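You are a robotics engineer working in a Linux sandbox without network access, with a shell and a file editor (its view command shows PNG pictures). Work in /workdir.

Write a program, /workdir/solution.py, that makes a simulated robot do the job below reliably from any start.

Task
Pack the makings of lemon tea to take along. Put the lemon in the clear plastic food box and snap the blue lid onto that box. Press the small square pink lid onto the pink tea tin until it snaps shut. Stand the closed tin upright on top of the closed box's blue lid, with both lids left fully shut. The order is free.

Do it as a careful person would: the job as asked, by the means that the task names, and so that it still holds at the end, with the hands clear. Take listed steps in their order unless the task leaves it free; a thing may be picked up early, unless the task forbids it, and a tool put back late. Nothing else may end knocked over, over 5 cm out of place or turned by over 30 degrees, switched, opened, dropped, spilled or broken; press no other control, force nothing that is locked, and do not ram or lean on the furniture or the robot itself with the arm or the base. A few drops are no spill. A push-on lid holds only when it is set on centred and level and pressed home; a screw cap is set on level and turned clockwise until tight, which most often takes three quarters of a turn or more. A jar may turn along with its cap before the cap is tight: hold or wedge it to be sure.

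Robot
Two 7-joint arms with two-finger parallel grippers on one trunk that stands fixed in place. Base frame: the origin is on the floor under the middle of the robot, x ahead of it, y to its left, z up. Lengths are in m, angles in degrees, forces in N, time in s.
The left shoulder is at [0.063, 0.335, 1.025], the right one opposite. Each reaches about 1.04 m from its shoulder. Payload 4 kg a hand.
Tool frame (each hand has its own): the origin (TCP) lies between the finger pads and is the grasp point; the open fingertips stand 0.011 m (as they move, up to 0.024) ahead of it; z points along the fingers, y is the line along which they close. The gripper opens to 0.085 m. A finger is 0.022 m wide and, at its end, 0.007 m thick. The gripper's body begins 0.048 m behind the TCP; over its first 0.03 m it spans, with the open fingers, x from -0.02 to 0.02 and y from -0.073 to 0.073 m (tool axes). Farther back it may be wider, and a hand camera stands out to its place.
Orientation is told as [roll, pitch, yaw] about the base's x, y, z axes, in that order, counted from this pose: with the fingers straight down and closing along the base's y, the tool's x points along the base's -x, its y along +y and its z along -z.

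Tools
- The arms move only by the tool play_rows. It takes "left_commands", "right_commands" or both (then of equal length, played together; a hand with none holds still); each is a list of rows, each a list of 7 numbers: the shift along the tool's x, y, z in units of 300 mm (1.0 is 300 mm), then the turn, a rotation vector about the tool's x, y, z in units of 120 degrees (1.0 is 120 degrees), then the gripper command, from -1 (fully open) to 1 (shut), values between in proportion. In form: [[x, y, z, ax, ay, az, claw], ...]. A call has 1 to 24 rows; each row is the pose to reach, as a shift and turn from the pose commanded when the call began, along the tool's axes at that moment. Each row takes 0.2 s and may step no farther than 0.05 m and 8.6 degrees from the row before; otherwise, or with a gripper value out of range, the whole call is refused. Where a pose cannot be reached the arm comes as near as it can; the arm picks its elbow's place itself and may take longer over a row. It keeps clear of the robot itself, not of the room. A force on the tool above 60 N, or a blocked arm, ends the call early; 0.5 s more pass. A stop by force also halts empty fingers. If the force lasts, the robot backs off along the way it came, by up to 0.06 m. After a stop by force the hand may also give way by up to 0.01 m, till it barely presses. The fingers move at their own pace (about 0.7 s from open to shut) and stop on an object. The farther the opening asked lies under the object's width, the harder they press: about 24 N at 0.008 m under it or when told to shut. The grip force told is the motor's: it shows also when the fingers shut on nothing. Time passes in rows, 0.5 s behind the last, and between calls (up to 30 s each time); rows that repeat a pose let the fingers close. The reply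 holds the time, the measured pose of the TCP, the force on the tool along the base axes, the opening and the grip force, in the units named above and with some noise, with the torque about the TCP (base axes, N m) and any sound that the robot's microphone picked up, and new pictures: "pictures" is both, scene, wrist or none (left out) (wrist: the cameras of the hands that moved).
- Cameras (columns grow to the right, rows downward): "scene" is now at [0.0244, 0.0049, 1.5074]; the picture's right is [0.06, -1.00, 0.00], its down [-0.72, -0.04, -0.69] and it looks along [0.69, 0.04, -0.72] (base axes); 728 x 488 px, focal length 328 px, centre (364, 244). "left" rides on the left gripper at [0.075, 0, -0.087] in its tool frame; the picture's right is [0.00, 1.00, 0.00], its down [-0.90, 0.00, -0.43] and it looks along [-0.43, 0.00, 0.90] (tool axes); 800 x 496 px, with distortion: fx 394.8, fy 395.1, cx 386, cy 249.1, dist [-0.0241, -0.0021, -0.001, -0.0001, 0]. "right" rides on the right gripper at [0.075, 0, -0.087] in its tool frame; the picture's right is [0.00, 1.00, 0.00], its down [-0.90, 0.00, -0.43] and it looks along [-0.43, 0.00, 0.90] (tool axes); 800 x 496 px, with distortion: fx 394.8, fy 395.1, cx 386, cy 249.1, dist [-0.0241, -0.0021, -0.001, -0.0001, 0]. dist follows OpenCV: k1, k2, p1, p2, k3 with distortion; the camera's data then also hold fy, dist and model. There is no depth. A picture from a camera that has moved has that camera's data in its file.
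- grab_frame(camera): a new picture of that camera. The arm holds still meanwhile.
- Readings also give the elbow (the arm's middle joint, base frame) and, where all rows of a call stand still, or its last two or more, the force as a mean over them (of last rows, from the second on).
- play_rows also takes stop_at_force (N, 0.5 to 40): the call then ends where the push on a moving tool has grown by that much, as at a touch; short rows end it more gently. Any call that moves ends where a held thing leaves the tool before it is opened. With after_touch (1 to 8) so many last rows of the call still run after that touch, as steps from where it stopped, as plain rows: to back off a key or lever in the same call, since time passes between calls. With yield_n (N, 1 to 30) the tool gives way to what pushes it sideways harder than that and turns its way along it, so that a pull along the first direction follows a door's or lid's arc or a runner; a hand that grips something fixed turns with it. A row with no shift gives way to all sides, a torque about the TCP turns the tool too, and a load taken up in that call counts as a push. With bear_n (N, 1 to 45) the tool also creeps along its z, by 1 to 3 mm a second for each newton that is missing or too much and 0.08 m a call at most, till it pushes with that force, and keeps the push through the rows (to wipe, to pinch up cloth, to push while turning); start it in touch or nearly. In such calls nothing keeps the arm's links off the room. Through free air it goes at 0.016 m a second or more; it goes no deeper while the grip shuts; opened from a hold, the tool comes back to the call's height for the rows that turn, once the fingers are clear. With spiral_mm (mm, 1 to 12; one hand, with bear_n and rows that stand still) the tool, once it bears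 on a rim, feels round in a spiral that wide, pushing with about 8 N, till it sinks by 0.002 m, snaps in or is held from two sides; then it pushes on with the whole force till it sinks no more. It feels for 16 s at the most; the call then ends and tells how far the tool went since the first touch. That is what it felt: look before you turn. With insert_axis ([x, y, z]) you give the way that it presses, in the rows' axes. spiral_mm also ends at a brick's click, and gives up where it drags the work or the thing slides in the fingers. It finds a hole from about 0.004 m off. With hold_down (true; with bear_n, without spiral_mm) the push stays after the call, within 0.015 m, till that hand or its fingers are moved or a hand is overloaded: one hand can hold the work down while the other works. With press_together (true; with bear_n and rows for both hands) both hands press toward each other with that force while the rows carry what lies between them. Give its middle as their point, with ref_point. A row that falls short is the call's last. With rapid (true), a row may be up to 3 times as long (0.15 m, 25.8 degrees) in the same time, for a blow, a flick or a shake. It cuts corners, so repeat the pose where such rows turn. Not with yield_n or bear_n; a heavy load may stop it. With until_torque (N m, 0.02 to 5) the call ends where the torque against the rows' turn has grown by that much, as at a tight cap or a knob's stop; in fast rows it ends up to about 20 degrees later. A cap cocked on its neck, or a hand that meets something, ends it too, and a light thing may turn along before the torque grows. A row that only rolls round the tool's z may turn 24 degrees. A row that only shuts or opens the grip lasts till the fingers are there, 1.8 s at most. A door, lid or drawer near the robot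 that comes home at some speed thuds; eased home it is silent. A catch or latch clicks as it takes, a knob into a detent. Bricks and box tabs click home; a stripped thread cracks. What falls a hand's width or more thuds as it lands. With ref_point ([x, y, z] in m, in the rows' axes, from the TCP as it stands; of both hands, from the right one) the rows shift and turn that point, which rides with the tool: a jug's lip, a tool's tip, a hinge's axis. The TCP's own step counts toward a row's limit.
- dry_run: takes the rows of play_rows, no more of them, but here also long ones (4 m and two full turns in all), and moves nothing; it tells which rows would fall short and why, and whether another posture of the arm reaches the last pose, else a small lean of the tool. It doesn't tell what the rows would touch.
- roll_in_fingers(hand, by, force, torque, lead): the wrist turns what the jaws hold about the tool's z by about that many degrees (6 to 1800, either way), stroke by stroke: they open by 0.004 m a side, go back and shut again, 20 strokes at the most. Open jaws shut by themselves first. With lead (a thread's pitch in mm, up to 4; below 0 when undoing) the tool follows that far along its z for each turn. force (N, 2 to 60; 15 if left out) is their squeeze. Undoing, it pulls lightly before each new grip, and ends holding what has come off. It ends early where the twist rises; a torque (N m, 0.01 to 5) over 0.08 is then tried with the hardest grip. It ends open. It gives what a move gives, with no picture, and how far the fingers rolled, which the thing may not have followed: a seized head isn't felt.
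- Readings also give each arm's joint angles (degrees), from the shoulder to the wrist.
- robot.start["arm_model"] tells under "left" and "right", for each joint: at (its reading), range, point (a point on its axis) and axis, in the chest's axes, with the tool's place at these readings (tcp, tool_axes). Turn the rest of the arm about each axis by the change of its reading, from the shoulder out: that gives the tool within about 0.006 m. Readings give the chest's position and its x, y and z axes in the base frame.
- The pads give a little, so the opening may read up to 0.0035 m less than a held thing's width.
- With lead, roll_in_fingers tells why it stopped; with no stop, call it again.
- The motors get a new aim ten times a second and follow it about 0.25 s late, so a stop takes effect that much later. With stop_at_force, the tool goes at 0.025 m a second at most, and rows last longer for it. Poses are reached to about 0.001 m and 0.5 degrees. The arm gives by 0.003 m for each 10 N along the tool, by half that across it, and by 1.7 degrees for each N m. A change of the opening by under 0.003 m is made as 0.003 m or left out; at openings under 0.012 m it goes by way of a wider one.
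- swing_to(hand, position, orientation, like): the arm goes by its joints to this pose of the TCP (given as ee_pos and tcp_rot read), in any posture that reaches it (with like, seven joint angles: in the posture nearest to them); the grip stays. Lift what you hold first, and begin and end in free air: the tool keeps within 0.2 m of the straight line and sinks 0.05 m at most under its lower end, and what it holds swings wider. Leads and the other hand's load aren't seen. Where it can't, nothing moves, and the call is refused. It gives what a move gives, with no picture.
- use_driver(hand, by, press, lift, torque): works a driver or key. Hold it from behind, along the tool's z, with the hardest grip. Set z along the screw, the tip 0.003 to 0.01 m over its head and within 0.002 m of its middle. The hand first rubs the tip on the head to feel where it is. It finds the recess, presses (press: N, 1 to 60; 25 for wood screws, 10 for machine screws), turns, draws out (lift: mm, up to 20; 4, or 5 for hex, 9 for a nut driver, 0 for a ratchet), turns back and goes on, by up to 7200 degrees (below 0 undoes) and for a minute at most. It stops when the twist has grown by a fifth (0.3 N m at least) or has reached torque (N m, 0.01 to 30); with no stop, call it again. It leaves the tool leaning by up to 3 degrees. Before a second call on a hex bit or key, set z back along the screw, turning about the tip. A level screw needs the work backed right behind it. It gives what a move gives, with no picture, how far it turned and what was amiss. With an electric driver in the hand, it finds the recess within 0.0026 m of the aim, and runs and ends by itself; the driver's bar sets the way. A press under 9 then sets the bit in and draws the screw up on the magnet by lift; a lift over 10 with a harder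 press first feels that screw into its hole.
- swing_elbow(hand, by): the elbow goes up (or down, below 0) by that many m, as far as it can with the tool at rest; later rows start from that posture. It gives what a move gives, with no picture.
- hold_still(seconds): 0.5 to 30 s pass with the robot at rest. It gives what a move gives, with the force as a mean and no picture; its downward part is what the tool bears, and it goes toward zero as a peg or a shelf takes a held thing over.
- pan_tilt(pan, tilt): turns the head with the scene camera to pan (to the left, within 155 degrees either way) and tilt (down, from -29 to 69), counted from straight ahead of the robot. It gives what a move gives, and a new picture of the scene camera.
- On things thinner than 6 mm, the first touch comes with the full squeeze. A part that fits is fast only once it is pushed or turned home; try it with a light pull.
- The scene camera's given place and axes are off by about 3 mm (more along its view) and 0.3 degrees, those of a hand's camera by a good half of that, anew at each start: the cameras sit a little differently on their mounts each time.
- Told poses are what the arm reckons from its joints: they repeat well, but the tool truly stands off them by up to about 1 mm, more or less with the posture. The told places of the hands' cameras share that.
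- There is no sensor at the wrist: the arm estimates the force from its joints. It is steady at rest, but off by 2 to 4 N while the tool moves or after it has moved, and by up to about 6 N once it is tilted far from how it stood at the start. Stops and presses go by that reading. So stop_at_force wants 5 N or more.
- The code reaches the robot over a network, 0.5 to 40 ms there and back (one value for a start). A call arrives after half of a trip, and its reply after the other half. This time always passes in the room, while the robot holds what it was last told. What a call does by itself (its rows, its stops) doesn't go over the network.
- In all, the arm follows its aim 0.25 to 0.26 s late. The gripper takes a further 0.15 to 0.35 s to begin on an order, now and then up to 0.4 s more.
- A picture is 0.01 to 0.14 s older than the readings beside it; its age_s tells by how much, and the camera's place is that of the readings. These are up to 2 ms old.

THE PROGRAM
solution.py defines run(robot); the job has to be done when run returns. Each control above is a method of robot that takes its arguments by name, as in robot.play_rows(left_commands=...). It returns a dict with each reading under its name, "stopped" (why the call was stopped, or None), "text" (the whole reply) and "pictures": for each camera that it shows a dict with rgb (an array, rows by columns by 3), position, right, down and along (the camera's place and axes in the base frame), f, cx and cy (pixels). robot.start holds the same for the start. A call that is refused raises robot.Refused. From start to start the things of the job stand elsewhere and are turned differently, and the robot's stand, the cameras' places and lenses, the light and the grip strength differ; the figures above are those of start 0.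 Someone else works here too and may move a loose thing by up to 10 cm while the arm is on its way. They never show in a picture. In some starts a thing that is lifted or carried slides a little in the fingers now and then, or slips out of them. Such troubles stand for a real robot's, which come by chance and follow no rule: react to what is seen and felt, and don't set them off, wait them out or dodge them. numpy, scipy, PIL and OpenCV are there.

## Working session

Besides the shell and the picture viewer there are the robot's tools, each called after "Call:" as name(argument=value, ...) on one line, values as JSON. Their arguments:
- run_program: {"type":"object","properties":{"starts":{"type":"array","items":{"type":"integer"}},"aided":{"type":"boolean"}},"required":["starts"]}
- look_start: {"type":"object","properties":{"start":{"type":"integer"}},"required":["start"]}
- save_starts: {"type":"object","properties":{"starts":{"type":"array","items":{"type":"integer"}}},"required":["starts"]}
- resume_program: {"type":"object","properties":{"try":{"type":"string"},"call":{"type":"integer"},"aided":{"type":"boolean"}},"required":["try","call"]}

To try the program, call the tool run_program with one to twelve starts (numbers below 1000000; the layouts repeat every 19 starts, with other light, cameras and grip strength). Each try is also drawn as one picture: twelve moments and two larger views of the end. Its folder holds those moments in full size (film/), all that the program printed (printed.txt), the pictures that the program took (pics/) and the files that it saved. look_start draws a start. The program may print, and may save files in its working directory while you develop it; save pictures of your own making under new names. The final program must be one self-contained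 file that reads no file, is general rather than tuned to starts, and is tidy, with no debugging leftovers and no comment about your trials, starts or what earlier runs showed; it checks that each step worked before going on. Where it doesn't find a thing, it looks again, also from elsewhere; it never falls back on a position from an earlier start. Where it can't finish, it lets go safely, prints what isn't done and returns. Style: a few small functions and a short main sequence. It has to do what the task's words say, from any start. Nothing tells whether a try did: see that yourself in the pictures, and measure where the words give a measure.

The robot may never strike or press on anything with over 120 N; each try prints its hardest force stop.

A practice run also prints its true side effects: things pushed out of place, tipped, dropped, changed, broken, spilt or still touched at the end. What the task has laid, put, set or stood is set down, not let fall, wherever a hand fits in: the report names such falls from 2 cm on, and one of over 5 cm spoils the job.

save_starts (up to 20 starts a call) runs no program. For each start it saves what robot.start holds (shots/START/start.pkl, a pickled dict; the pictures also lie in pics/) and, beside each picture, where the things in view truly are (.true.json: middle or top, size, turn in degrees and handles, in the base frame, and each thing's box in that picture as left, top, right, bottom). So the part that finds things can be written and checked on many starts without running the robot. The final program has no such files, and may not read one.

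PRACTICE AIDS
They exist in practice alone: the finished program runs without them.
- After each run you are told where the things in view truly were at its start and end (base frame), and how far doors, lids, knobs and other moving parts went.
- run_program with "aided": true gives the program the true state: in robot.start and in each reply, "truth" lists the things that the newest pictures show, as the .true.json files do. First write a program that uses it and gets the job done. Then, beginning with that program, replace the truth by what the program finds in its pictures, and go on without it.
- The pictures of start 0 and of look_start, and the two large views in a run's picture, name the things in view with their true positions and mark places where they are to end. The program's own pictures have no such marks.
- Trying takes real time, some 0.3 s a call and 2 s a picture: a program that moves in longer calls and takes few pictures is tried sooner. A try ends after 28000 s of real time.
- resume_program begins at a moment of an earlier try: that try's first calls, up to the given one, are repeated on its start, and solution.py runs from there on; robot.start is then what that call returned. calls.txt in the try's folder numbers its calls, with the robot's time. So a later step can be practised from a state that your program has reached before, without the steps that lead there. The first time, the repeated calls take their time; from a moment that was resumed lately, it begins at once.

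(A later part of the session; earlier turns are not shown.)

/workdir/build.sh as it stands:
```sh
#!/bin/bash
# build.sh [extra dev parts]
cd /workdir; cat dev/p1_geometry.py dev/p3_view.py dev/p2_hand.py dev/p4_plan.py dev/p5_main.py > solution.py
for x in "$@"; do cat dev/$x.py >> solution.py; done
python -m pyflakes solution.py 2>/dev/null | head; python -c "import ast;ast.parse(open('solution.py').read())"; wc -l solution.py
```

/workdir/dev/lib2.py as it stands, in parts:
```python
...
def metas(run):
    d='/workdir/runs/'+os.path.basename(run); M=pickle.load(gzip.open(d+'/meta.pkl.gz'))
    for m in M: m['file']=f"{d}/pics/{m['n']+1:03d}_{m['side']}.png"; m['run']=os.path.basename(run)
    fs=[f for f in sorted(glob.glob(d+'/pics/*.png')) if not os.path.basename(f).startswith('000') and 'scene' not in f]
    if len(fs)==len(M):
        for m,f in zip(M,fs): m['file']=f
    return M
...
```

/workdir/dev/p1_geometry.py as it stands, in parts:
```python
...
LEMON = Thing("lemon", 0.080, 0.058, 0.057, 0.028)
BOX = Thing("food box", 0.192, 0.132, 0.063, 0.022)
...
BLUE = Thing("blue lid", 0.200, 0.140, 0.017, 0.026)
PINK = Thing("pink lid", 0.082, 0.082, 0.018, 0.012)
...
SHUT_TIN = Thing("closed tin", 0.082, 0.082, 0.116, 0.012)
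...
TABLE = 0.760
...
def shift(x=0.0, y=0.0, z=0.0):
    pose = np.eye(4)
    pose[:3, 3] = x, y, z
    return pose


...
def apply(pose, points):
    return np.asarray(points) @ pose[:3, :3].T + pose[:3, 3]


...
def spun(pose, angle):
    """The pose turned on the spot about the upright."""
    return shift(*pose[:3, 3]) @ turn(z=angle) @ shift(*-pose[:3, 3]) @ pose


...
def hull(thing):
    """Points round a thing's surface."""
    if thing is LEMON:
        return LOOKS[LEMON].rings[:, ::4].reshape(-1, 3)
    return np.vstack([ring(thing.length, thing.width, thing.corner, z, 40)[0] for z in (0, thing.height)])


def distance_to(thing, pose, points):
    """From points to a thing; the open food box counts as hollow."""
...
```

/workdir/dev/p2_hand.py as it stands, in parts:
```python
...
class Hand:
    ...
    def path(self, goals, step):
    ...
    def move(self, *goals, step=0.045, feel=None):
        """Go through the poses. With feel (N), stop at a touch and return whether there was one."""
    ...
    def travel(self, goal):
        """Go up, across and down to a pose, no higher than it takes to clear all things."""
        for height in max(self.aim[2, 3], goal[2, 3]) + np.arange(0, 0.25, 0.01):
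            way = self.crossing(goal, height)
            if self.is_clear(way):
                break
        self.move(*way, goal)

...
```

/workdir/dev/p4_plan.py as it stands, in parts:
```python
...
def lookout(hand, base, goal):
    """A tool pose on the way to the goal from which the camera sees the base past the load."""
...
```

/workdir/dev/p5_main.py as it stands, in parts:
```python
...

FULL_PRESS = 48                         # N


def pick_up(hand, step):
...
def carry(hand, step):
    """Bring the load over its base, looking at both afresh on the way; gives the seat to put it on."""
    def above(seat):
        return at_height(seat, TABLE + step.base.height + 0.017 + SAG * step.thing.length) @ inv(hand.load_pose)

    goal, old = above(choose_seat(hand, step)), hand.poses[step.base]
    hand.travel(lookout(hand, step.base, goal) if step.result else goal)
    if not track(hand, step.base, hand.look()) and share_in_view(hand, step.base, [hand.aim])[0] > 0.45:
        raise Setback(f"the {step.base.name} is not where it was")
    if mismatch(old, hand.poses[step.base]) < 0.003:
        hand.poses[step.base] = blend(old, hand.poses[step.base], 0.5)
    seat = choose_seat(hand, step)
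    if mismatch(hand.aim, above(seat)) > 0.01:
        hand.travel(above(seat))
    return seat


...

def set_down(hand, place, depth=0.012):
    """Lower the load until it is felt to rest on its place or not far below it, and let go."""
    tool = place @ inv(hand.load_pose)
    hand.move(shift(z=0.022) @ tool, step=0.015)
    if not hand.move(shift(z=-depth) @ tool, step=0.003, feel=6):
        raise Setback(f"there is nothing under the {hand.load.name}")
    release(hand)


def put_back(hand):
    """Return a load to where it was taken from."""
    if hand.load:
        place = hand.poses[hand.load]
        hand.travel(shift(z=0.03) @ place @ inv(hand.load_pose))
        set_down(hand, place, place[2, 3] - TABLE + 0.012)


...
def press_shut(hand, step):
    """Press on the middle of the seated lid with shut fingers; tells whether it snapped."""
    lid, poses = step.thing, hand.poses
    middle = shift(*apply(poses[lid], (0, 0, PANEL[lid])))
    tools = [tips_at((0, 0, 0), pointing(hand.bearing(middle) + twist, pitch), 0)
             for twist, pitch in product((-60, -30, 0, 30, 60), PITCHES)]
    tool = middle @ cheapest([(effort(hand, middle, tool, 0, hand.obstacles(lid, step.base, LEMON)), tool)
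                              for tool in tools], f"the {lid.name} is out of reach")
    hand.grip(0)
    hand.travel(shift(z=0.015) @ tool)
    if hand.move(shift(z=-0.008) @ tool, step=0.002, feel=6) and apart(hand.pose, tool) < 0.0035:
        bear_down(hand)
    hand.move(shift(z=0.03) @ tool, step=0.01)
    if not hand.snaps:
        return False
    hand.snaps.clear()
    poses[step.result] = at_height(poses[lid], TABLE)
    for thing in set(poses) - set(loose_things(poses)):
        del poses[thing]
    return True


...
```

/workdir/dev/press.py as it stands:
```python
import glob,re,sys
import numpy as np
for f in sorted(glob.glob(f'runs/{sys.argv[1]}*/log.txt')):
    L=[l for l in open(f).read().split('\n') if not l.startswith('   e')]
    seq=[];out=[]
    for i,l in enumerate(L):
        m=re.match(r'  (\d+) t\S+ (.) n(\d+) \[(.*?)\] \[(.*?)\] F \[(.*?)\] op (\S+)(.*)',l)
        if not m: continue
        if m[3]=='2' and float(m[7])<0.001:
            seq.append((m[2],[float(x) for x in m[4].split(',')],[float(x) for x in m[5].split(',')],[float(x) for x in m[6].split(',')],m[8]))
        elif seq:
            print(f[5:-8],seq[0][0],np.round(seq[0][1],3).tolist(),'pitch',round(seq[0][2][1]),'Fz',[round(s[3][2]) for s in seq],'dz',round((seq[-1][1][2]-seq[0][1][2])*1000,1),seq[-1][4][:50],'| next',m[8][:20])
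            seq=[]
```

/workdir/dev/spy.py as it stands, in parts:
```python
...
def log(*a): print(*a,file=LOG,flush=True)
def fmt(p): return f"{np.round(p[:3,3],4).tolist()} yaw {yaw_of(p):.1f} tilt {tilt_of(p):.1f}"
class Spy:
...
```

```bash
cd /workdir && cat > dev/ends.sh <<'EOF'
for d in runs/$1_*; do echo -n "$(basename $d) "; for n in "tea tin" "pink lid" "blue lid"; do grep "TRUE $n" $d/log.txt | tail -1 | sed 's/.*\[.*, .*, \(.*\)\] .* \(.*\) \(\[.*\]\)/\1 \3/' | tr '\n' ' '; done; echo; done | awk '{k=$0; sub(/^[^ ]+ /,"",k); c[k]++; e[k]=$1} END{for(k in c) print c[k],k,e[k]}'
EOF
bash dev/ends.sh 020; python dev/press.py 020 | cut -c1-130; grep -vE "grab_frame|^   e" runs/020_start154/log.txt | awk '/^  18 /{f=1} f' | cut -c1-150 | head -70
```

```text
12 0.882 [0.826, 0.939] 0.933 [0.924, 0.942] 0.821 [0.813, 0.83]  020_start154
020_start105 l [0.788, 0.13, 0.903] pitch 20 Fz [5, 9, 13, 17, 19] dz -1.3  heard: snap | next 
020_start105 r [0.821, -0.038, 0.853] pitch 30 Fz [4, 8, 11, 14, 17, 21] dz -0.6  | next  heard: snap
020_start112 l [0.654, 0.11, 0.901] pitch 0 Fz [3, 8, 13] dz -1.5  heard: snap | next 
020_start112 r [0.665, -0.016, 0.852] pitch 8 Fz [5, 9, 14, 19, 22, 26] dz -0.6  | next  heard: snap
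020_start113 l [0.781, 0.193, 0.903] pitch 15 Fz [7, 11, 14, 19, 22] dz -1.5  heard: snap | next 
020_start113 r [0.664, 0.029, 0.852] pitch 8 Fz [6, 10, 14, 18, 23, 27] dz -0.6  | next  heard: snap
020_start114 l [0.666, 0.241, 0.901] pitch 0 Fz [6, 10, 16, 20, 24] dz -1.3  heard: snap | next 
020_start114 r [0.742, 0.035, 0.853] pitch 20 Fz [4, 7, 10, 14, 17] dz -1.5  heard: snap | next 
020_start115 l [0.74, 0.214, 0.902] pitch 8 Fz [8, 12, 17, 20, 25, 28] dz -0.7  | next  heard: snap
020_start115 r [0.666, 0.017, 0.852] pitch 8 Fz [5, 10, 14, 18, 22, 25] dz -1.4  heard: snap | next 
020_start116 l [0.86, 0.115, 0.903] pitch 30 Fz [5, 9, 12, 16, 20, 22] dz -1.8  heard: snap | next 
020_start116 r [0.712, -0.113, 0.852] pitch 8 Fz [6, 11, 15, 19, 22] dz -1.2  heard: snap | next 
020_start117 l [0.73, 0.184, 0.902] pitch 8 Fz [6, 10, 15, 17] dz -1.7  heard: snap | next 
020_start117 r [0.708, -0.026, 0.854] pitch 15 Fz [6, 11, 14, 18, 22, 26] dz -0.6  | next  heard: snap
020_start118 l [0.685, 0.099, 0.902] pitch 8 Fz [6, 11, 15, 17] dz -1.4  heard: snap | next 
020_start118 r [0.733, -0.08, 0.853] pitch 15 Fz [5, 9, 13, 18, 21, 24] dz -1.6  heard: snap | next 
020_start124 l [0.785, 0.128, 0.903] pitch 20 Fz [5, 9, 12, 16, 19] dz -1.5  heard: snap | next 
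020_start124 r [0.816, -0.038, 0.853] pitch 30 Fz [5, 8, 12, 15, 18, 20] dz -0.7  | next  heard: snap
020_start135 l [0.859, 0.114, 0.903] pitch 30 Fz [5, 8, 12, 15, 18] dz -1.7  heard: snap | next 
020_start135 r [0.714, -0.115, 0.852] pitch 8 Fz [7, 11, 15, 19, 23, 26] dz -1.6  heard: snap | next 
020_start143 l [0.788, 0.13, 0.903] pitch 20 Fz [4, 7, 11, 15, 19, 21] dz -1.7  heard: snap | next 
020_start143 r [0.821, -0.035, 0.853] pitch 30 Fz [2, 6, 9, 13, 16, 19] dz -0.6  | next  heard: snap
020_start154 l [0.859, 0.115, 0.903] pitch 30 Fz [5, 8, 11, 14, 16] dz -1.5  heard: snap | next 
020_start154 r [0.712, -0.109, 0.852] pitch 8 Fz [5, 10, 14, 19, 21] dz -1.8  heard: snap | next 
  18 t43.9 l n5 [0.8603, 0.1134, 0.9163] [0.0, 30.1, 143.5] F [-0.2, 0.1, 0.2] op 0.0815
      TRUE pink lid [0.86, 0.114, 0.907] -126.0 0 [0.898, 0.917]
  19 t45.0 l n3 [0.851, 0.1122, 0.9119] [-8.7, 36.9, 138.7] F [0.4, 0.2, 0.0] op 0.0815
      TRUE pink lid [0.852, 0.113, 0.903] -126.0 10 [0.884, 0.922]
      TRUE pink lid [0.852, 0.113, 0.904] -126.0 10 [0.885, 0.923]
HELD pink lid 0.70/0.83 [ 0.1 -0.1  0. ] [0.  0.1 0. ] [0.8533, 0.1132, 0.8934] yaw -36.9 tilt 9.9
  21 t50.9 l n24 [0.8629, 0.1138, 0.8853] [0.0, 30.3, 143.5] F [0.9, 0.4, 0.3] op 0.0815
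      TRUE tea tin [0.862, 0.115, 0.816] 54.0 0 [0.76, 0.873]
      TRUE pink lid [0.862, 0.115, 0.877] -126.0 0 [0.868, 0.886]
  22 t53.0 l n8 [0.8625, 0.1134, 0.877] [0.0, 30.3, 143.5] F [0.0, 0.1, 6.2] op 0.0815
      TRUE tea tin [0.861, 0.114, 0.816] 54.0 0 [0.76, 0.873]
      TRUE pink lid [0.862, 0.115, 0.868] -126.0 0 [0.859, 0.878]
HELD pink lid 0.66/0.82 [-0.1  0.1  0. ] [0. 0. 0.] [0.8616, 0.114, 0.8583] yaw -36.4 tilt 0.1
IS_SEATED pink lid True [0.0009, -0.0014, -0.0007] yaw -90.0 tilt 0.1 (0.00s)
  24 t55.0 l n1 [0.8622, 0.1135, 0.8767] [0.0, 30.2, 143.5] F [0.5, 0.5, 0.2] op 0.0853
      TRUE pink lid [0.862, 0.115, 0.868] -126.0 0 [0.859, 0.877]
  25 t56.2 l n3 [0.8626, 0.1131, 0.9006] [0.0, 30.2, 143.5] F [-0.5, 1.1, -0.1] op 0.0853
  26 t58.1 l n6 [0.841, 0.1208, 0.9533] [-0.1, 29.9, 164.5] F [0.6, 0.2, 0.6] op 0.0853
LOCATE pink lid [0.8615, 0.1142, 0.859] yaw 53.9 tilt 0.0 0.99/1.00 (0.14s)
IS_SEATED pink lid True [0.001, -0.0012, 0.0] yaw 0.3 tilt 0.0 (0.00s)
  28 t60.7 l n1 [0.8412, 0.1207, 0.9535] [-0.1, 29.9, 164.5] F [0.6, 0.1, 0.8] op 0.0
  29 t62.0 l n3 [0.8586, 0.1151, 0.9188] [-0.2, 29.9, 164.5] F [-0.4, 1.9, 1.3] op 0.0
  30 t64.9 l n12 [0.859, 0.1147, 0.9025] [-0.1, 30.3, 164.5] F [-1.3, 0.9, 5.3] op 0.0
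  31 t66.2 l n4 [0.8585, 0.1155, 0.9265] [0.2, 29.5, 164.6] F [-0.5, 1.3, 0.5] op 0.0
      TRUE pink lid [0.861, 0.115, 0.868] -127.0 0 [0.859, 0.877]
SETBACK the pink lid is not home
  32 t69.9 l n16 [0.5993, 0.32, 1.1494] [-0.1, 30.2, 179.8] F [-0.2, 1.0, 0.2] op 0.0848
  34 t74.6 r n17 [0.5997, -0.0795, 1.1492] [0.1, 29.9, -179.8] F [-0.5, -1.3, -0.8] op 0.0853
LOCATE tea tin [0.8574, 0.1206, 0.76] yaw 49.0 tilt 0.0 0.48/1.00 (0.94s)
LOCATE pink lid [0.8616, 0.1157, 0.859] yaw 52.5 tilt 0.0 0.84/1.00 (1.16s)
LOCATE food box [0.7051, -0.1134, 0.76] yaw 142.6 tilt 0.0 0.90/1.00 (2.31s)
LOCATE blue lid [0.7674, -0.3448, 0.76] yaw 89.9 tilt 0.0 1.00/1.00 (1.40s)
LOCATE lemon [0.8379, 0.4081, 0.764] yaw 0.0 tilt 0.0 0.92/1.00 (1.31s)
CHOOSE_GRIP pink lid left [0.8623, 0.1151, 0.8766] yaw -37.5 tilt 30.0 (0.01s)
  36 t86.1 r n17 [0.4998, -0.5501, 1.0502] [-0.3, 19.8, -179.9] F [0.5, 0.7, -1.4] op 0.0853
  37 t89.7 l n14 [0.8414, 0.1216, 0.9538] [-0.1, 30.2, 164.5] F [-0.1, 0.2, -0.2] op 0.0848
LOCATE pink lid [0.8614, 0.1144, 0.859] yaw 53.7 tilt 0.0 0.99/1.00 (0.14s)
IS_SEATED pink lid True [0.0011, -0.001, 0.0] yaw 0.2 tilt 0.0 (0.00s)
  39 t92.2 l n1 [0.8416, 0.1214, 0.9539] [-0.1, 30.2, 164.6] F [-0.8, 1.2, 1.4] op 0.0
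  40 t93.4 l n3 [0.8599, 0.1147, 0.922] [-0.1, 30.5, 164.5] F [-1.7, 0.8, 2.0] op 0.0
  41 t96.4 l n14 [0.8582, 0.1151, 0.9029] [0.2, 29.9, 164.7] F [-2.2, 1.4, 1.0] op 0.0 stopped in row 13 (left hand): FORCE's line, as far along as t
      TRUE pink lid [0.862, 0.115, 0.868] -126.0 0 [0.859, 0.877]
  42 t97.3 l n2 [0.8591, 0.1149, 0.9027] [0.1, 29.7, 164.6] F [-1.8, 0.3, 4.6] op 0.0
      TRUE tea tin [0.862, 0.114, 0.816] 54.0 0 [0.76, 0.873]
  43 t98.2 l n2 [0.8601, 0.1146, 0.9025] [0.0, 30.0, 164.6] F [-2.1, 1.2, 7.5] op 0.0
      TRUE tea tin [0.863, 0.114, 0.816] 54.0 0 [0.76, 0.873]
      TRUE pink lid [0.863, 0.114, 0.868] -126.0 0 [0.859, 0.877]
  44 t99.2 l n2 [0.8602, 0.1144, 0.9023] [0.0, 30.1, 164.7] F [-4.1, 1.8, 11.4] op 0.0
      TRUE tea tin [0.863, 0.114, 0.817] 54.0 0 [0.76, 0.873]
  45 t100.1 l n2 [0.86, 0.1145, 0.9022] [0.0, 30.5, 164.7] F [-3.4, 1.1, 13.8] op 0.0
      TRUE tea tin [0.863, 0.114, 0.816] 54.0 0 [0.76, 0.873]
  46 t101.0 l n2 [0.8595, 0.1146, 0.9012] [0.0, 30.7, 164.6] F [-1.6, 1.9, 15.5] op 0.0 heard: snap
      TRUE pink lid [0.863, 0.114, 0.867] -126.0 0 [0.858, 0.876]
  47 t105.7 l n17 [0.8594, 0.1147, 0.9031] [0.0, 29.4, 164.6] F [-1.5, 0.4, -0.1] op 0.0
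      TRUE tea tin [0.862, 0.115, 0.816] 54.0 0 [0.76, 0.873]
      TRUE pink lid [0.862, 0.115, 0.867] -126.0 0 [0.858, 0.876]
  48 t107.0 l n4 [0.8589, 0.1148, 0.9334] [0.0, 29.5, 164.5] F [-1.4, 1.0, -0.2] op 0.0
  49 t110.9 l n16 [0.6019, 0.3198, 1.152] [-0.1, 29.6, 180.0] F [-0.4, 1.6, 0.6] op 0.0848
  51 t115.5 r n17 [0.5987, -0.0794, 1.1507] [-0.4, 29.6, 179.8] F [2.2, -0.1, -1.8] op 0.0853
LOCATE closed tin [0.8622, 0.1143, 0.76] yaw 54.7 tilt 0.0 0.80/1.00 (0.71s)
LOCATE food box [0.7051, -0.1133, 0.76] yaw 142.6 tilt 0.0 0.90/1.00 (2.18s)
LOCATE blue lid [0.7675, -0.345, 0.76] yaw 89.9 tilt 0.0 1.00/1.00 (1.29s)
LOCATE lemon [0.8377, 0.4079, 0.764] yaw -0.8 tilt 0.0 0.90/1.00 (1.20s)
CHOOSE_GRIP lemon left [0.8357, 0.4068, 0.798] yaw -5.1 tilt 23.2 (0.08s)
  53 t125.5 r n17 [0.5003, -0.5508, 1.0499] [-0.1, 19.9, -179.8] F [0.4, 1.7, -0.2] op 0.0853
  54 t129.5 l n13 [0.7939, 0.404, 0.9307] [0.0, 17.7, -174.5] F [0.1, 2.3, 0.3] op 0.0848
LOCATE lemon [0.8414, 0.4095, 0.76] yaw 176.5 tilt 0.0 0.93/1.00 (0.07s)
IS_SEATED lemon False [0.2089, -0.4983, -0.004] yaw 33.9 tilt 0.0 (0.00s)
CHOOSE_GRIP lemon left [0.8393, 0.4084, 0.794] yaw -7.8 tilt 23.2 (0.07s)
  56 t131.8 l n5 [0.8388, 0.4083, 0.8489] [-12.7, 19.1, 172.0] F [-1.0, 0.1, 0.5] op 0.0848
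```

```bash
cd /workdir && cat > /tmp/e.py <<'EOF'
from dev.ed import *
sub(M,'''FULL_PRESS = 48                         # N
''','''FULL_PRESS = 48                         # N
OVERTRAVEL = 0.018                      # the yielding arm has to aim past a surface to feel it
''')
sub(M,'def set_down(hand, place, depth=0.012):','def set_down(hand, place, depth=0.0):')
sub(M,'''on its place or not far below it, and let go''','''on its place or at most that deep below it, and let go''')
sub(M,'shift(z=-depth) @ tool','shift(z=-depth - OVERTRAVEL) @ tool')
sub(M,'place[2, 3] - TABLE + 0.012)','place[2, 3] - TABLE)')
sub(M,'hand.move(shift(z=-0.008) @ tool,','hand.move(shift(z=-OVERTRAVEL) @ tool,')
EOF
PYTHONPATH=. python /tmp/e.py && ./build.sh spy; cat > dev/movers2.py <<'EOF'
import glob,re,sys
import numpy as np
for f in sorted(glob.glob('runs/0*/log.txt')):
    last={}; call=''; op={}
    for l in open(f):
        m=re.match(r'  (\d+) t(\S+) (.) n\d+ \[(.*?)\]',l)
        if m: call=l[:60]; op[m[3]]=np.array([float(x) for x in m[4].split(',')])
        m=re.match(r'\s+TRUE (.*?) \[(.*?)\]',l)
        if m:
            p=np.array([float(x) for x in m[2].split(',')]); q=last.get(m[1])
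            if q is not None and np.linalg.norm((p-q)[:2])>0.02 and abs(p[2]-q[2])<0.002 and p[2]<0.82 and not (m[1]=='lemon' and p[2]>0.79): print(f[5:-8],m[1],q,p,call)
            last[m[1]]=p
EOF
python dev/movers2.py; ls -d runs/*_start7 runs/*_start26 runs/*_start45
```

```text
978 solution.py
008_start7 tea tin [0.825 0.074 0.816] [0.831 0.011 0.817]   11 t28.2 l n16 [0.7938, 0.085, 0.952] [0.0, 24.1, 161.2] F
009_start13 tea tin [0.707 0.068 0.816] [0.675 0.167 0.816]   38 t74.7 r n18 [0.6656, -0.0275, 0.8874] [0.1, 0.3, -161.2
009_start17 blue lid [ 0.719 -0.3    0.768] [ 0.7   -0.287  0.768]   38 t68.8 r n16 [0.638, -0.229, 0.8931] [0.0, 0.3, 108.0] F
009_start17 tea tin [0.653 0.111 0.816] [0.648 0.242 0.816]   53 t88.7 r n16 [0.5696, 0.0634, 0.9174] [0.1, 0.1, -178.0]
009_start17 pink lid [0.7   0.3   0.769] [0.713 0.323 0.769]   53 t88.7 r n16 [0.5696, 0.0634, 0.9174] [0.1, 0.1, -178.0]
009_start5 pink lid [0.7   0.3   0.769] [0.658 0.138 0.769]   68 t108.6 l n13 [0.6564, 0.1456, 0.9377] [0.1, 25.0, 123.2
011_start20 pink lid [0.7   0.35  0.769] [0.715 0.33  0.769]   16 t35.3 l n9 [0.7262, 0.3141, 0.909] [0.0, 7.6, 154.4] F 
runs/008_start7
runs/009_start7
runs/010_start7
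runs/011_start7
runs/013_start45ls: cannot access 'runs/*_start26': No such file or directory
```

```bash
cd /workdir && grep -H "slipped" runs/*/printed.txt | cut -c1-120; grep -H "Setback" runs/01[1-5]*/printed.txt runs/02*/printed.txt | sed 's/.*Setback: //' | sort | uniq -c; grep -h "HELD closed tin" runs/01[1-6]*/log.txt runs/02*/log.txt | cut -c1-70 | sort -k4 | awk 'NR<8'
```

```text
runs/007_start2/printed.txt:SETBACK the blue lid slipped out of the fingers
runs/007_start2/printed.txt:SETBACK the pink lid slipped out of the fingers
runs/008_start10/printed.txt:SETBACK the blue lid slipped out of the fingers
runs/009_start12/printed.txt:FAILED the blue lid slipped out of the fingers
runs/009_start17/printed.txt:SETBACK the blue lid slipped out of the fingers
runs/009_start17/printed.txt:SETBACK the blue lid slipped out of the fingers
runs/009_start5/printed.txt:SETBACK the pink lid slipped out of the fingers
runs/011_start10/printed.txt:Setback: the blue lid slipped out of the fingers
runs/011_start10/printed.txt:Setback: the blue lid slipped out of the fingers
runs/011_start12/printed.txt:Setback: the blue lid slipped out of the fingers
runs/011_start20/printed.txt:Setback: the pink lid slipped out of the fingers
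runs/011_start28/printed.txt:Setback: the pink lid slipped out of the fingers
runs/011_start5/printed.txt:Setback: the blue lid slipped out of the fingers
runs/012_start36/printed.txt:Setback: the blue lid slipped out of the fingers
runs/012_start39/printed.txt:Setback: the blue lid slipped out of the fingers
runs/012_start39/printed.txt:Setback: the blue lid slipped out of the fingers
runs/013_start48/printed.txt:Setback: the pink lid slipped out of the fingers
runs/014_start52/printed.txt:Setback: the pink lid slipped out of the fingers
runs/014_start57/printed.txt:Setback: the blue lid slipped out of the fingers
      1 the blue lid did not stay in its place
      1 the blue lid is not home
      8 the blue lid slipped out of the fingers
      5 the closed tin is out of reach
      4 the fingers missed the blue lid
      9 the lemon is not where it was
      1 the pink lid has moved
      2 the pink lid is not home
      4 the pink lid slipped out of the fingers
      1 the right arm did not get where it was sent
      1 the tea tin is not where it was
      1 the tea tin is out of reach
HELD closed tin 0.31/0.43 [-0.5 -0.4  6.6] [0.3 0.  0. ] [0.6565, -0.0
HELD closed tin 0.33/0.78 [0. 0. 0.] [-0.  0. -0.] [0.7334, -0.1164, 0
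HELD closed tin 0.37/0.78 [0. 0. 0.] [-0.  0.  0.] [0.7277, -0.1113, 0
HELD closed tin 0.38/0.47 [ 0.1 -0.5  0.9] [-0.3 -0.   0.1] [0.6894, -
HELD closed tin 0.38/0.47 [-0.4  0.1  1.2] [0.3 0.  0. ] [0.7074, -0.0
HELD closed tin 0.38/0.49 [-0.2  0.4  0.8] [-0.1  0.   0. ] [0.6885, -
HELD closed tin 0.42/0.51 [-1.5 -0.6  0.5] [ 0.2 -0.   0. ] [0.7092, -
```

```bash
cd /workdir && cat > /tmp/e.py <<'EOF'
from dev.ed import *
sub(M,'hand.travel(lookout(hand, step.base, goal) if step.result else goal)','hand.travel(lookout(hand, step.base, goal))')
EOF
PYTHONPATH=. python /tmp/e.py; cat > dev/x_fault.py <<'EOF'


# ================= fault injection: stale beliefs stand in for moved things
RNG=[None]; PLAN={}; CUR=[None]; DEAF=[]
def corrupt(poses,t):
    for _ in range(200):
        a=RNG[0].uniform(0,6.283); d=RNG[0].uniform(0.03,0.1)
        p=spun(shift(d*np.cos(a),d*np.sin(a))@poses[t],RNG[0].uniform(-20,20))
        if 0.62<p[0,3]<0.87 and all(distance_to(o,q,apply(p,hull(t))).min()>0.015 for o,q in poses.items() if o is not t and not (o is LEMON and t is BOX)): break
    print('FAULT',CUR[0].thing.name,t.name,round(d,3)); log('FAULT',t.name,fmt(poses[t]),'->',fmt(p)); poses[t]=p
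def due(k):
    if CUR[0] and PLAN.get(CUR[0].thing)==k: del PLAN[CUR[0].thing]; print(k,end=' '); return True
_attempt=attempt
def attempt(hands,step): CUR[0]=step; _attempt(hands,step)
_survey=survey
def survey(hands):
    r=_survey(hands)
    if due('A'): corrupt(hands[0].poses,CUR[0].thing)
    if due('B'): corrupt(hands[0].poses,CUR[0].base)
    return r
_pick=pick_up
def pick_up(h,step):
    if due('C'): corrupt(h.poses,step.thing)
    if due('D'): corrupt(h.poses,step.thing); DEAF.append(1)
    _pick(h,step)
    if due('E'): corrupt(h.poses,step.base)
    if due('F'): h.robot.drop=True; print('DROP',step.thing.name)
_track2=track
def track(h,t,v):
    if DEAF: DEAF.clear(); return True
    return _track2(h,t,v)
Spy.drop=False
def _call(s,k,kw):
    if k=='play_rows' and s.drop:
        s.drop=False; key=[x for x in kw if x.endswith('commands')][0]; rows=kw[key]; i=int(RNG[0].integers(1,len(rows)))
        kw=dict(kw,**{key:(rows[:i]+[rows[i][:6]+[-1]]*3+rows[i:]+[rows[-1]]*3)[:24]})
    return getattr(s.r,k)(**kw)
Spy.call=_call
_run2=run
def run(robot):
    RNG[0]=np.random.default_rng(int(robot.start['pictures']['scene']['rgb'].sum()))
    for t,ks in ((PINK,'ABCDE'),(LEMON,'ACDEFF'),(BLUE,'ABCDE'),(SHUT_TIN,'ACDEE')): PLAN[t]=ks[RNG[0].integers(len(ks))]
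    _run2(robot)
EOF
./build.sh spy x_fault
```

```text
1021 solution.py
```

Call:
run_program(starts=[160,161,162,163,164,165,166,167,168,169,170,171], aided=true)

```text
start 160: the program ran to its end; ended at 310 s after 154 calls; force stops 0; side effects: none; picture: runs/021_start160/film.png
truly, at the start (base frame, m): lemon middle [0.799, 0.369, 0.788], turned -110.0 degrees; food box top [0.746, -0.05, 0.764], turned 86.0 degrees; food box middle [0.746, -0.05, 0.791], turned 86.0 degrees; tea tin middle [0.748, 0.17, 0.816], turned 87.0 degrees; lid middle [0.72, -0.3, 0.768], turned -90.0 degrees
truly, at the end (base frame, m): food box middle [0.748, -0.049, 0.791], turned 86.0 degrees; tea tin middle [0.748, -0.048, 0.882], turned 55.0 degrees; lid middle [0.748, -0.049, 0.821], turned -94.0 degrees
E FAULT pink lid tea tin 0.081
Setback: the tea tin is not where it was
D FAULT lemon lemon 0.041
Setback: the fingers missed the lemon
A FAULT blue lid blue lid 0.033
D FAULT closed tin closed tin 0.04
Setback: the fingers missed the closed tin
Done: the tin is shut
Done: the lemon is in the box
Done: the box is shut
Done: the tin stands on the box

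start 161: the program ran to its end; ended at 310 s after 155 calls; force stops 0; side effects: none; picture: runs/021_start161/film.png
truly, at the start (base frame, m): lemon middle [0.81, 0.144, 0.788], turned 170.0 degrees; food box top [0.726, -0.062, 0.764], turned 162.0 degrees; food box middle [0.726, -0.062, 0.791], turned 162.0 degrees; tea tin middle [0.669, 0.145, 0.816], turned -72.0 degrees; lid middle [0.72, -0.35, 0.768], turned -90.0 degrees; lid middle [0.7, 0.25, 0.769], turned -90.0 degrees
truly, at the end (base frame, m): food box middle [0.73, -0.06, 0.791], turned 162.0 degrees; tea tin middle [0.73, -0.06, 0.882], turned -123.0 degrees; lid middle [0.73, -0.06, 0.821], turned -18.0 degrees
D FAULT pink lid pink lid 0.045
Setback: the fingers missed the pink lid
E FAULT lemon food box 0.067
Setback: the food box is out of reach
B FAULT blue lid food box 0.044
D FAULT closed tin closed tin 0.066
Setback: the fingers missed the closed tin
Done: the tin is shut
Done: the lemon is in the box
Done: the box is shut
Done: the tin stands on the box

start 162: the program ran to its end; ended at 337 s after 163 calls; force stops 0; side effects: none; picture: runs/021_start162/film.png
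truly, at the start (base frame, m): lemon middle [0.79, 0.406, 0.788], turned -164.0 degrees; food box top [0.821, -0.04, 0.764], turned -87.0 degrees; food box middle [0.821, -0.04, 0.791], turned -87.0 degrees; tea tin middle [0.784, 0.131, 0.816], turned 13.0 degrees; lid middle [0.77, -0.3, 0.768], turned -90.0 degrees
truly, at the end (base frame, m): food box middle [0.822, -0.038, 0.791], turned -87.0 degrees; tea tin middle [0.82, -0.036, 0.882], turned -27.0 degrees; lid middle [0.822, -0.038, 0.821], turned -87.0 degrees
B FAULT pink lid tea tin 0.068
Setback: the tea tin is not where it was
D FAULT lemon lemon 0.044
Setback: the fingers missed the lemon
D FAULT blue lid blue lid 0.071
Setback: the fingers missed the blue lid
E FAULT closed tin closed box 0.031
Setback: the closed box is out of reach
Done: the tin is shut
Done: the lemon is in the box
Done: the box is shut
Done: the tin stands on the box

start 163: the program ran to its end; ended at 281 s after 140 calls; force stops 0; side effects: none; picture: runs/021_start163/film.png
truly, at the start (base frame, m): lemon middle [0.804, 0.531, 0.788], turned -65.0 degrees; food box top [0.677, 0.043, 0.764], turned -94.0 degrees; food box middle [0.677, 0.043, 0.791], turned -94.0 degrees; tea tin middle [0.715, 0.222, 0.816], turned 96.0 degrees; lid middle [0.72, -0.25, 0.768], turned -90.0 degrees
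truly, at the end (base frame, m): food box middle [0.677, 0.045, 0.791], turned -93.0 degrees; tea tin middle [0.676, 0.046, 0.882], turned 71.0 degrees; lid middle [0.677, 0.045, 0.821], turned -94.0 degrees
E FAULT pink lid tea tin 0.03
D FAULT lemon lemon 0.086
Setback: the fingers missed the lemon
A FAULT blue lid blue lid 0.04
D FAULT closed tin closed tin 0.049
Setback: the fingers missed the closed tin
Done: the tin is shut
Done: the lemon is in the box
Done: the box is shut
Done: the tin stands on the box

start 164: the program ran to its end; ended at 301 s after 149 calls; force stops 0; side effects: none; picture: runs/021_start164/film.png
truly, at the start (base frame, m): lemon middle [0.808, 0.132, 0.788], turned -157.0 degrees; food box top [0.728, -0.115, 0.764], turned -69.0 degrees; food box middle [0.728, -0.115, 0.791], turned -69.0 degrees; tea tin middle [0.616, 0.067, 0.816], turned -48.0 degrees; lid middle [0.72, -0.35, 0.768], turned -90.0 degrees
truly, at the end (base frame, m): food box middle [0.728, -0.113, 0.791], turned -69.0 degrees; tea tin middle [0.726, -0.114, 0.882], turned -68.0 degrees; lid middle [0.728, -0.113, 0.821], turned -69.0 degrees
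D FAULT pink lid pink lid 0.069
Setback: the fingers missed the pink lid
C FAULT lemon lemon 0.064
Setback: the lemon has moved
A FAULT blue lid blue lid 0.037
C FAULT closed tin closed tin 0.04
Setback: the closed tin has moved
Done: the tin is shut
Done: the lemon is in the box
Done: the box is shut
Done: the tin stands on the box

start 165: the program ran to its end; ended at 321 s after 155 calls; force stops 0; side effects: none; picture: runs/021_start165/film.png
truly, at the start (base frame, m): lemon middle [0.759, 0.445, 0.788], turned -88.0 degrees; food box top [0.675, -0.117, 0.764], turned 19.0 degrees; food box middle [0.675, -0.117, 0.791], turned 19.0 degrees; tea tin middle [0.707, 0.068, 0.816], turned -72.0 degrees; lid middle [0.72, -0.35, 0.768], turned -90.0 degrees; lid middle [0.7, 0.25, 0.769], turned -90.0 degrees
truly, at the end (base frame, m): food box middle [0.676, -0.114, 0.791], turned 19.0 degrees; tea tin middle [0.677, -0.111, 0.882], turned -71.0 degrees; lid middle [0.676, -0.114, 0.821], turned 19.0 degrees
E FAULT pink lid tea tin 0.062
D FAULT lemon lemon 0.056
Setback: the fingers missed the lemon
E FAULT blue lid food box 0.042
Setback: the food box is not where it was
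D FAULT closed tin closed tin 0.085
Setback: the fingers missed the closed tin
Done: the tin is shut
Done: the lemon is in the box
Done: the box is shut
Done: the tin stands on the box

start 166: the program ran to its end; ended at 294 s after 137 calls; force stops 0; side effects: lemon was dropped, not set down; lemon was let fall 11 cm into its place; picture: runs/021_start166/film.png
truly, at the start (base frame, m): lemon middle [0.786, 0.355, 0.788], turned -82.0 degrees; food box top [0.686, -0.02, 0.764], turned 39.0 degrees; food box middle [0.686, -0.02, 0.791], turned 39.0 degrees; tea tin middle [0.649, 0.194, 0.816], turned -101.0 degrees; lid middle [0.67, -0.3, 0.768], turned -90.0 degrees; tongs middle [0.853, -0.326, 0.775], turned -88.0 degrees
truly, at the end (base frame, m): food box middle [0.685, -0.019, 0.791], turned 39.0 degrees; tea tin middle [0.686, -0.019, 0.882], turned -126.0 degrees; lid middle [0.685, -0.019, 0.821], turned 39.0 degrees
C FAULT pink lid pink lid 0.031
Setback: the pink lid has moved
F DROP lemon
Setback: the lemon slipped out of the fingers
A FAULT blue lid blue lid 0.088
D FAULT closed tin closed tin 0.042
Setback: the fingers missed the closed tin
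Done: the tin is shut
Done: the lemon is in the box
Done: the box is shut
Done: the tin stands on the box

start 167: the program ran to its end; ended at 325 s after 154 calls; force stops 0; side effects: lemon was dropped, not set down; lemon was let fall 11 cm into its place; picture: runs/021_start167/film.png
truly, at the start (base frame, m): lemon middle [0.793, 0.36, 0.788], turned -178.0 degrees; food box top [0.718, -0.074, 0.764], turned 98.0 degrees; food box middle [0.718, -0.074, 0.791], turned 98.0 degrees; tea tin middle [0.818, 0.176, 0.816], turned -88.0 degrees; lid middle [0.72, -0.35, 0.768], turned -90.0 degrees
truly, at the end (base frame, m): food box middle [0.718, -0.071, 0.791], turned 98.0 degrees; tea tin middle [0.718, -0.07, 0.882], turned -127.0 degrees; lid middle [0.718, -0.071, 0.821], turned -82.0 degrees
D FAULT pink lid pink lid 0.053
Setback: the fingers missed the pink lid
F DROP lemon
Setback: the lemon slipped out of the fingers
D FAULT blue lid blue lid 0.042
Setback: the fingers missed the blue lid
D FAULT closed tin closed tin 0.091
Setback: the fingers missed the closed tin
Done: the tin is shut
Done: the lemon is in the box
Done: the box is shut
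Done: the tin stands on the box

start 168: the program ran to its end; ended at 282 s after 140 calls; force stops 0; side effects: none; picture: runs/021_start168/film.png
truly, at the start (base frame, m): lemon middle [0.85, 0.239, 0.788], turned -59.0 degrees; food box top [0.787, -0.112, 0.764], turned -141.0 degrees; food box middle [0.787, -0.112, 0.791], turned -141.0 degrees; tea tin middle [0.704, 0.069, 0.816], turned 116.0 degrees; lid middle [0.77, -0.35, 0.768], turned -90.0 degrees
truly, at the end (base frame, m): food box middle [0.788, -0.111, 0.791], turned -141.0 degrees; tea tin middle [0.787, -0.11, 0.882], turned 114.0 degrees; lid middle [0.788, -0.111, 0.821], turned -141.0 degrees
A FAULT pink lid pink lid 0.068
F DROP lemon
Setback: the lemon slipped out of the fingers
C FAULT blue lid blue lid 0.062
Setback: the blue lid has moved
E FAULT closed tin closed box 0.094
Done: the tin is shut
Done: the lemon is in the box
Done: the box is shut
Done: the tin stands on the box

start 169: the program ran to its end; ended at 281 s after 144 calls; force stops 0; side effects: none; picture: runs/021_start169/film.png
truly, at the start (base frame, m): lemon middle [0.791, 0.45, 0.788], turned 134.0 degrees; food box top [0.657, -0.023, 0.764], turned -178.0 degrees; food box middle [0.657, -0.023, 0.791], turned -178.0 degrees; tea tin middle [0.653, 0.111, 0.816], turned 85.0 degrees; lid middle [0.72, -0.3, 0.768], turned -90.0 degrees
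truly, at the end (base frame, m): food box middle [0.66, -0.021, 0.791], turned -178.0 degrees; tea tin middle [0.66, -0.02, 0.882], turned 61.0 degrees; lid middle [0.66, -0.021, 0.821], turned 2.0 degrees
C FAULT pink lid pink lid 0.087
Setback: the pink lid has moved
A FAULT lemon lemon 0.037
B FAULT blue lid food box 0.089
E FAULT closed tin closed box 0.053
Setback: the closed box is out of reach
Done: the tin is shut
Done: the lemon is in the box
Done: the box is shut
Done: the tin stands on the box

start 170: the program ran to its end; ended at 295 s after 122 calls; force stops 0; side effects: lemon was dropped, not set down; lemon was let fall 9 cm into its place; picture: runs/021_start170/film.png
truly, at the start (base frame, m): lemon middle [0.66, 0.448, 0.788], turned -97.0 degrees; food box top [0.658, 0.021, 0.764], turned 4.0 degrees; food box middle [0.658, 0.021, 0.791], turned 4.0 degrees; tea tin middle [0.774, 0.194, 0.816], turned -136.0 degrees; lid middle [0.72, -0.3, 0.768], turned -90.0 degrees; lid middle [0.7, 0.3, 0.769], turned -90.0 degrees
truly, at the end (base frame, m): lemon middle [0.629, 0.117, 0.789], turned 140.0 degrees; food box top [0.659, 0.017, 0.764], turned 5.0 degrees; food box middle [0.659, 0.017, 0.791], turned 5.0 degrees; tea tin middle [0.775, 0.194, 0.816], turned -136.0 degrees; lid middle [0.72, -0.3, 0.768], turned -90.0 degrees
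C FAULT pink lid pink lid 0.08
Setback: the pink lid has moved
F DROP lemon
Setback: the lemon slipped out of the fingers
Setback: the lemon slipped out of the fingers
Setback: the fingers missed the lemon
Setback: the fingers missed the lemon
Setback: the fingers missed the lemon
Setback: the fingers missed the lemon
Setback: the fingers missed the lemon
Done: the tin is shut
Not done: the lemon is in the box
Not done: the box is shut
Not done: the tin stands on the box

start 171: the program ran to its end; ended at 277 s after 145 calls; force stops 0; side effects: none; picture: runs/021_start171/film.png
truly, at the start (base frame, m): lemon middle [0.775, 0.527, 0.788], turned 41.0 degrees; food box top [0.739, 0.035, 0.764], turned 136.0 degrees; food box middle [0.739, 0.035, 0.791], turned 136.0 degrees; tea tin middle [0.665, 0.242, 0.816], turned 57.0 degrees; lid middle [0.77, -0.25, 0.768], turned -90.0 degrees
truly, at the end (base frame, m): food box middle [0.741, 0.035, 0.791], turned 136.0 degrees; tea tin middle [0.742, 0.035, 0.882], turned 61.0 degrees; lid middle [0.741, 0.035, 0.821], turned -44.0 degrees
E FAULT pink lid tea tin 0.033
A FAULT lemon lemon 0.031
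E FAULT blue lid food box 0.064
Setback: the food box is not where it was
D FAULT closed tin closed tin 0.087
Setback: the fingers missed the closed tin
Done: the tin is shut
Done: the lemon is in the box
Done: the box is shut
Done: the tin stands on the box
```

```bash
cd /workdir && grep -vE "grab_frame|^   e" runs/021_start170/log.txt | awk '/SETBACK the lemon slipped/{f=1} f' | grep -vE "LOCATE (closed|blue)" | cut -c1-150 | head -75; python - <<'EOF'
import sys; sys.path.insert(0,'/workdir')
from dev.lib2 import *
ms=[m for m in metas('021_start170') if m['tool'][2,3]<0.9 and not m['load']]
ims=[cv2.imread(m['file']) for m in ms[-6:-2]]
cv2.imwrite('pics/a.png',cv2.resize(np.vstack([np.hstack(ims[:2]),np.hstack(ims[2:])]),None,fx=.7,fy=.7))
EOF
```

```text
SETBACK the lemon slipped out of the fingers
  60 t134.7 l n17 [0.5983, 0.3218, 1.1489] [0.2, 30.3, -179.8] F [-0.1, -0.4, 0.0] op 0.0853
  62 t139.3 r n17 [0.5986, -0.0793, 1.1502] [-0.1, 30.1, 179.9] F [-0.1, -0.3, -0.3] op 0.0853
LOCATE food box [0.6566, 0.0228, 0.76] yaw 4.5 tilt 0.0 0.93/0.99 (1.64s)
LOCATE lemon [0.6485, 0.1801, 0.76] yaw 173.4 tilt 0.0 0.95/1.00 (0.46s)
CHOOSE_GRIP lemon left [0.6465, 0.1803, 0.7941] yaw -6.6 tilt 20.0 (0.17s)
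  64 t147.5 r n17 [0.5008, -0.551, 1.0499] [0.0, 20.2, -179.7] F [0.1, 0.5, 1.5] op 0.0853
  65 t150.0 l n10 [0.5949, 0.195, 0.9299] [0.2, 12.0, 165.7] F [0.1, 0.4, 1.6] op 0.0853
LOCATE lemon [0.6488, 0.1793, 0.76] yaw 176.3 tilt 0.0 0.88/1.00 (0.11s)
IS_SEATED lemon False [0.0045, 0.1566, -0.004] yaw 171.8 tilt 0.0 (0.00s)
CHOOSE_GRIP lemon left [0.6468, 0.1794, 0.7941] yaw -3.7 tilt 20.0 (0.11s)
  67 t152.4 l n5 [0.6465, 0.1797, 0.8491] [0.1, 20.2, 176.3] F [0.4, 1.2, -0.4] op 0.0853
TRACK lemon True 0.90/1.00 [0.6487, 0.1794, 0.76] yaw 175.0 tilt 0.0 d [-0.1  0.1  0. ]
  69 t155.8 l n12 [0.6468, 0.1803, 0.7938] [0.1, 20.1, 175.3] F [-0.9, -1.5, 0.9] op 0.0853
  70 t157.9 l n1 [0.6464, 0.1798, 0.7945] [0.1, 20.1, 175.3] F [-1.0, -1.2, 0.7] op 0.0533
      TRUE lemon [0.653, 0.177, 0.789] 167.0 43 [0.747, 0.83]
LOOKOUT [0. 0. 0.] [0.66666667] (0.07s)
  71 t159.9 l n14 [0.6519, 0.1019, 0.8834] [-0.1, 19.9, 134.6] F [-0.5, -0.2, -0.1] op 0.0529 stopped in row 8 (left hand): the held thing left the to
      TRUE lemon [0.622, 0.104, 0.788] 143.0 104 [0.752, 0.824]
      TRUE food box [0.658, 0.019, 0.791] 5.0 0 [0.76, 0.823]
SETBACK the lemon slipped out of the fingers
  72 t163.2 l n14 [0.5998, 0.3204, 1.1495] [0.1, 29.9, 179.9] F [-0.7, -0.5, -0.4] op 0.0853
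      TRUE lemon [0.629, 0.117, 0.789] 140.0 74 [0.749, 0.828]
      TRUE food box [0.658, 0.018, 0.791] 5.0 0 [0.76, 0.823]
  74 t167.8 r n17 [0.5981, -0.0787, 1.1501] [-0.1, 30.3, -179.9] F [-0.3, 0.4, 0.7] op 0.0853
LOCATE food box [0.6564, 0.0203, 0.76] yaw 5.5 tilt 0.0 0.88/1.00 (1.58s)
LOCATE lemon [0.6273, 0.1205, 0.76] yaw 146.9 tilt 0.0 0.67/0.79 (0.91s)
CHOOSE_GRIP lemon left [0.6279, 0.123, 0.7939] yaw -29.8 tilt 25.2 (0.18s)
  76 t176.4 r n17 [0.5007, -0.5506, 1.0511] [0.2, 20.1, -179.5] F [0.4, 0.7, 1.2] op 0.0853
  77 t179.1 l n11 [0.5752, 0.1397, 0.9297] [0.1, 11.9, 159.3] F [0.8, -0.3, -0.1] op 0.0853
LOCATE lemon [0.6274, 0.1206, 0.76] yaw 151.1 tilt 0.0 0.82/1.00 (0.10s)
IS_SEATED lemon False [-0.0193, 0.1026, -0.004] yaw 145.7 tilt 0.0 (0.00s)
CHOOSE_GRIP lemon left [0.6278, 0.1232, 0.7939] yaw -25.6 tilt 25.2 (0.10s)
  79 t181.7 l n7 [0.6286, 0.1229, 0.8486] [24.4, 7.2, 154.4] F [-0.8, -0.6, 0.6] op 0.0853
LOCATE lemon [0.6278, 0.1207, 0.76] yaw 151.3 tilt 0.0 0.70/1.00 (0.09s)
TRACK lemon True 0.72/1.00 [0.6279, 0.1207, 0.76] yaw 150.5 tilt 0.0 d [0.5 0.  0. ]
  81 t185.0 l n12 [0.6284, 0.1228, 0.8132] [24.7, 7.5, 153.8] F [-0.2, 1.0, 0.9] op 0.0853 stopped in row 11 (left hand): FORCE's line, as far along a
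      TRUE food box [0.659, 0.018, 0.791] 5.0 0 [0.76, 0.823]
SETBACK the fingers missed the lemon
  82 t189.4 l n19 [0.5996, 0.3198, 1.1501] [0.1, 30.3, 179.9] F [-0.6, 0.7, 1.8] op 0.0853
  84 t194.0 r n17 [0.5975, -0.079, 1.149] [0.3, 29.9, -179.7] F [1.2, -0.5, 0.8] op 0.0853
LOCATE food box [0.6569, 0.0194, 0.76] yaw 5.4 tilt 0.0 0.86/1.00 (1.60s)
LOCATE lemon [0.6271, 0.1204, 0.76] yaw 146.9 tilt 0.0 0.70/0.81 (0.91s)
CHOOSE_GRIP lemon left [0.6277, 0.1229, 0.7939] yaw -29.8 tilt 25.2 (0.17s)
  86 t202.5 r n17 [0.5003, -0.5506, 1.0505] [0.1, 20.1, -179.8] F [0.6, 0.9, 1.7] op 0.0853
  87 t205.2 l n11 [0.5754, 0.1399, 0.9292] [-0.1, 11.9, 159.2] F [0.8, 0.4, 0.0] op 0.0853
LOCATE lemon [0.6274, 0.1206, 0.76] yaw 150.9 tilt 0.0 0.85/1.00 (0.11s)
IS_SEATED lemon False [-0.0198, 0.1035, -0.004] yaw 145.5 tilt 0.0 (0.00s)
CHOOSE_GRIP lemon left [0.6279, 0.1231, 0.7939] yaw -25.8 tilt 25.2 (0.10s)
  89 t207.9 l n7 [0.6286, 0.1226, 0.8489] [24.2, 7.3, 154.2] F [0.1, -0.5, 1.6] op 0.0853
LOCATE lemon [0.6278, 0.1204, 0.76] yaw 150.4 tilt 0.0 0.65/1.00 (0.10s)
TRACK lemon True 0.74/1.00 [0.6277, 0.1203, 0.76] yaw 150.8 tilt 0.0 d [ 0.2 -0.2  0. ]
  91 t211.0 l n12 [0.6282, 0.1233, 0.8132] [24.2, 7.3, 154.2] F [-1.0, 0.3, 1.8] op 0.0853 stopped in row 10 (left hand): FORCE's line, as far along a
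SETBACK the fingers missed the lemon
  92 t215.4 l n19 [0.5996, 0.3198, 1.1503] [0.2, 30.0, 179.9] F [1.0, 0.3, 1.7] op 0.0853
  94 t220.0 r n17 [0.5995, -0.0795, 1.1496] [0.0, 29.9, -179.9] F [-0.1, -1.0, 0.1] op 0.0853
LOCATE food box [0.6572, 0.0196, 0.76] yaw 5.4 tilt 0.0 0.86/1.00 (1.65s)
LOCATE lemon [0.6271, 0.1207, 0.76] yaw 147.5 tilt 0.0 0.68/0.80 (0.93s)
CHOOSE_GRIP lemon left [0.6277, 0.1232, 0.7939] yaw -29.3 tilt 25.2 (0.18s)
  96 t228.8 r n17 [0.4999, -0.5502, 1.0502] [0.1, 20.3, -179.7] F [0.7, -0.5, 1.3] op 0.0853
  97 t231.5 l n11 [0.5755, 0.14, 0.9297] [-0.1, 11.9, 159.1] F [-0.9, 1.4, 0.2] op 0.0853
LOCATE lemon [0.6274, 0.1205, 0.76] yaw 151.2 tilt 0.0 0.84/1.00 (0.11s)
IS_SEATED lemon False [-0.0202, 0.1033, -0.004] yaw 145.8 tilt 0.0 (0.00s)
CHOOSE_GRIP lemon left [0.6278, 0.1231, 0.7939] yaw -25.5 tilt 25.2 (0.11s)
  99 t234.1 l n7 [0.6278, 0.1233, 0.8496] [24.3, 7.2, 154.6] F [0.6, -0.1, 0.7] op 0.0853
LOCATE lemon [0.6293, 0.1205, 0.764] yaw 155.7 tilt 0.0 0.66/1.00 (0.10s)
TRACK lemon True 0.71/1.00 [0.6278, 0.1205, 0.76] yaw 150.5 tilt 0.0 d [ 0.4 -0.   0. ]
  101 t237.5 l n13 [0.6285, 0.1227, 0.8133] [24.3, 7.3, 153.8] F [0.8, -0.7, 3.0] op 0.0853 stopped in row 11 (left hand): FORCE's line, as far along 
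      TRUE food box [0.659, 0.017, 0.791] 5.0 0 [0.76, 0.823]
SETBACK the fingers missed the lemon
  102 t241.9 l n19 [0.5989, 0.3201, 1.1498] [-0.2, 30.2, 179.9] F [-0.3, -0.5, 0.4] op 0.0853
  104 t246.5 r n17 [0.5973, -0.0792, 1.1496] [0.1, 30.4, -179.7] F [0.6, 1.1, 1.2] op 0.0853
LOCATE food box [0.6574, 0.0191, 0.76] yaw 5.5 tilt 0.0 0.87/1.00 (1.56s)
LOCATE lemon [0.6272, 0.1206, 0.76] yaw 147.3 tilt 0.0 0.68/0.80 (0.87s)
CHOOSE_GRIP lemon left [0.6278, 0.1231, 0.7939] yaw -29.4 tilt 25.2 (0.17s)
```

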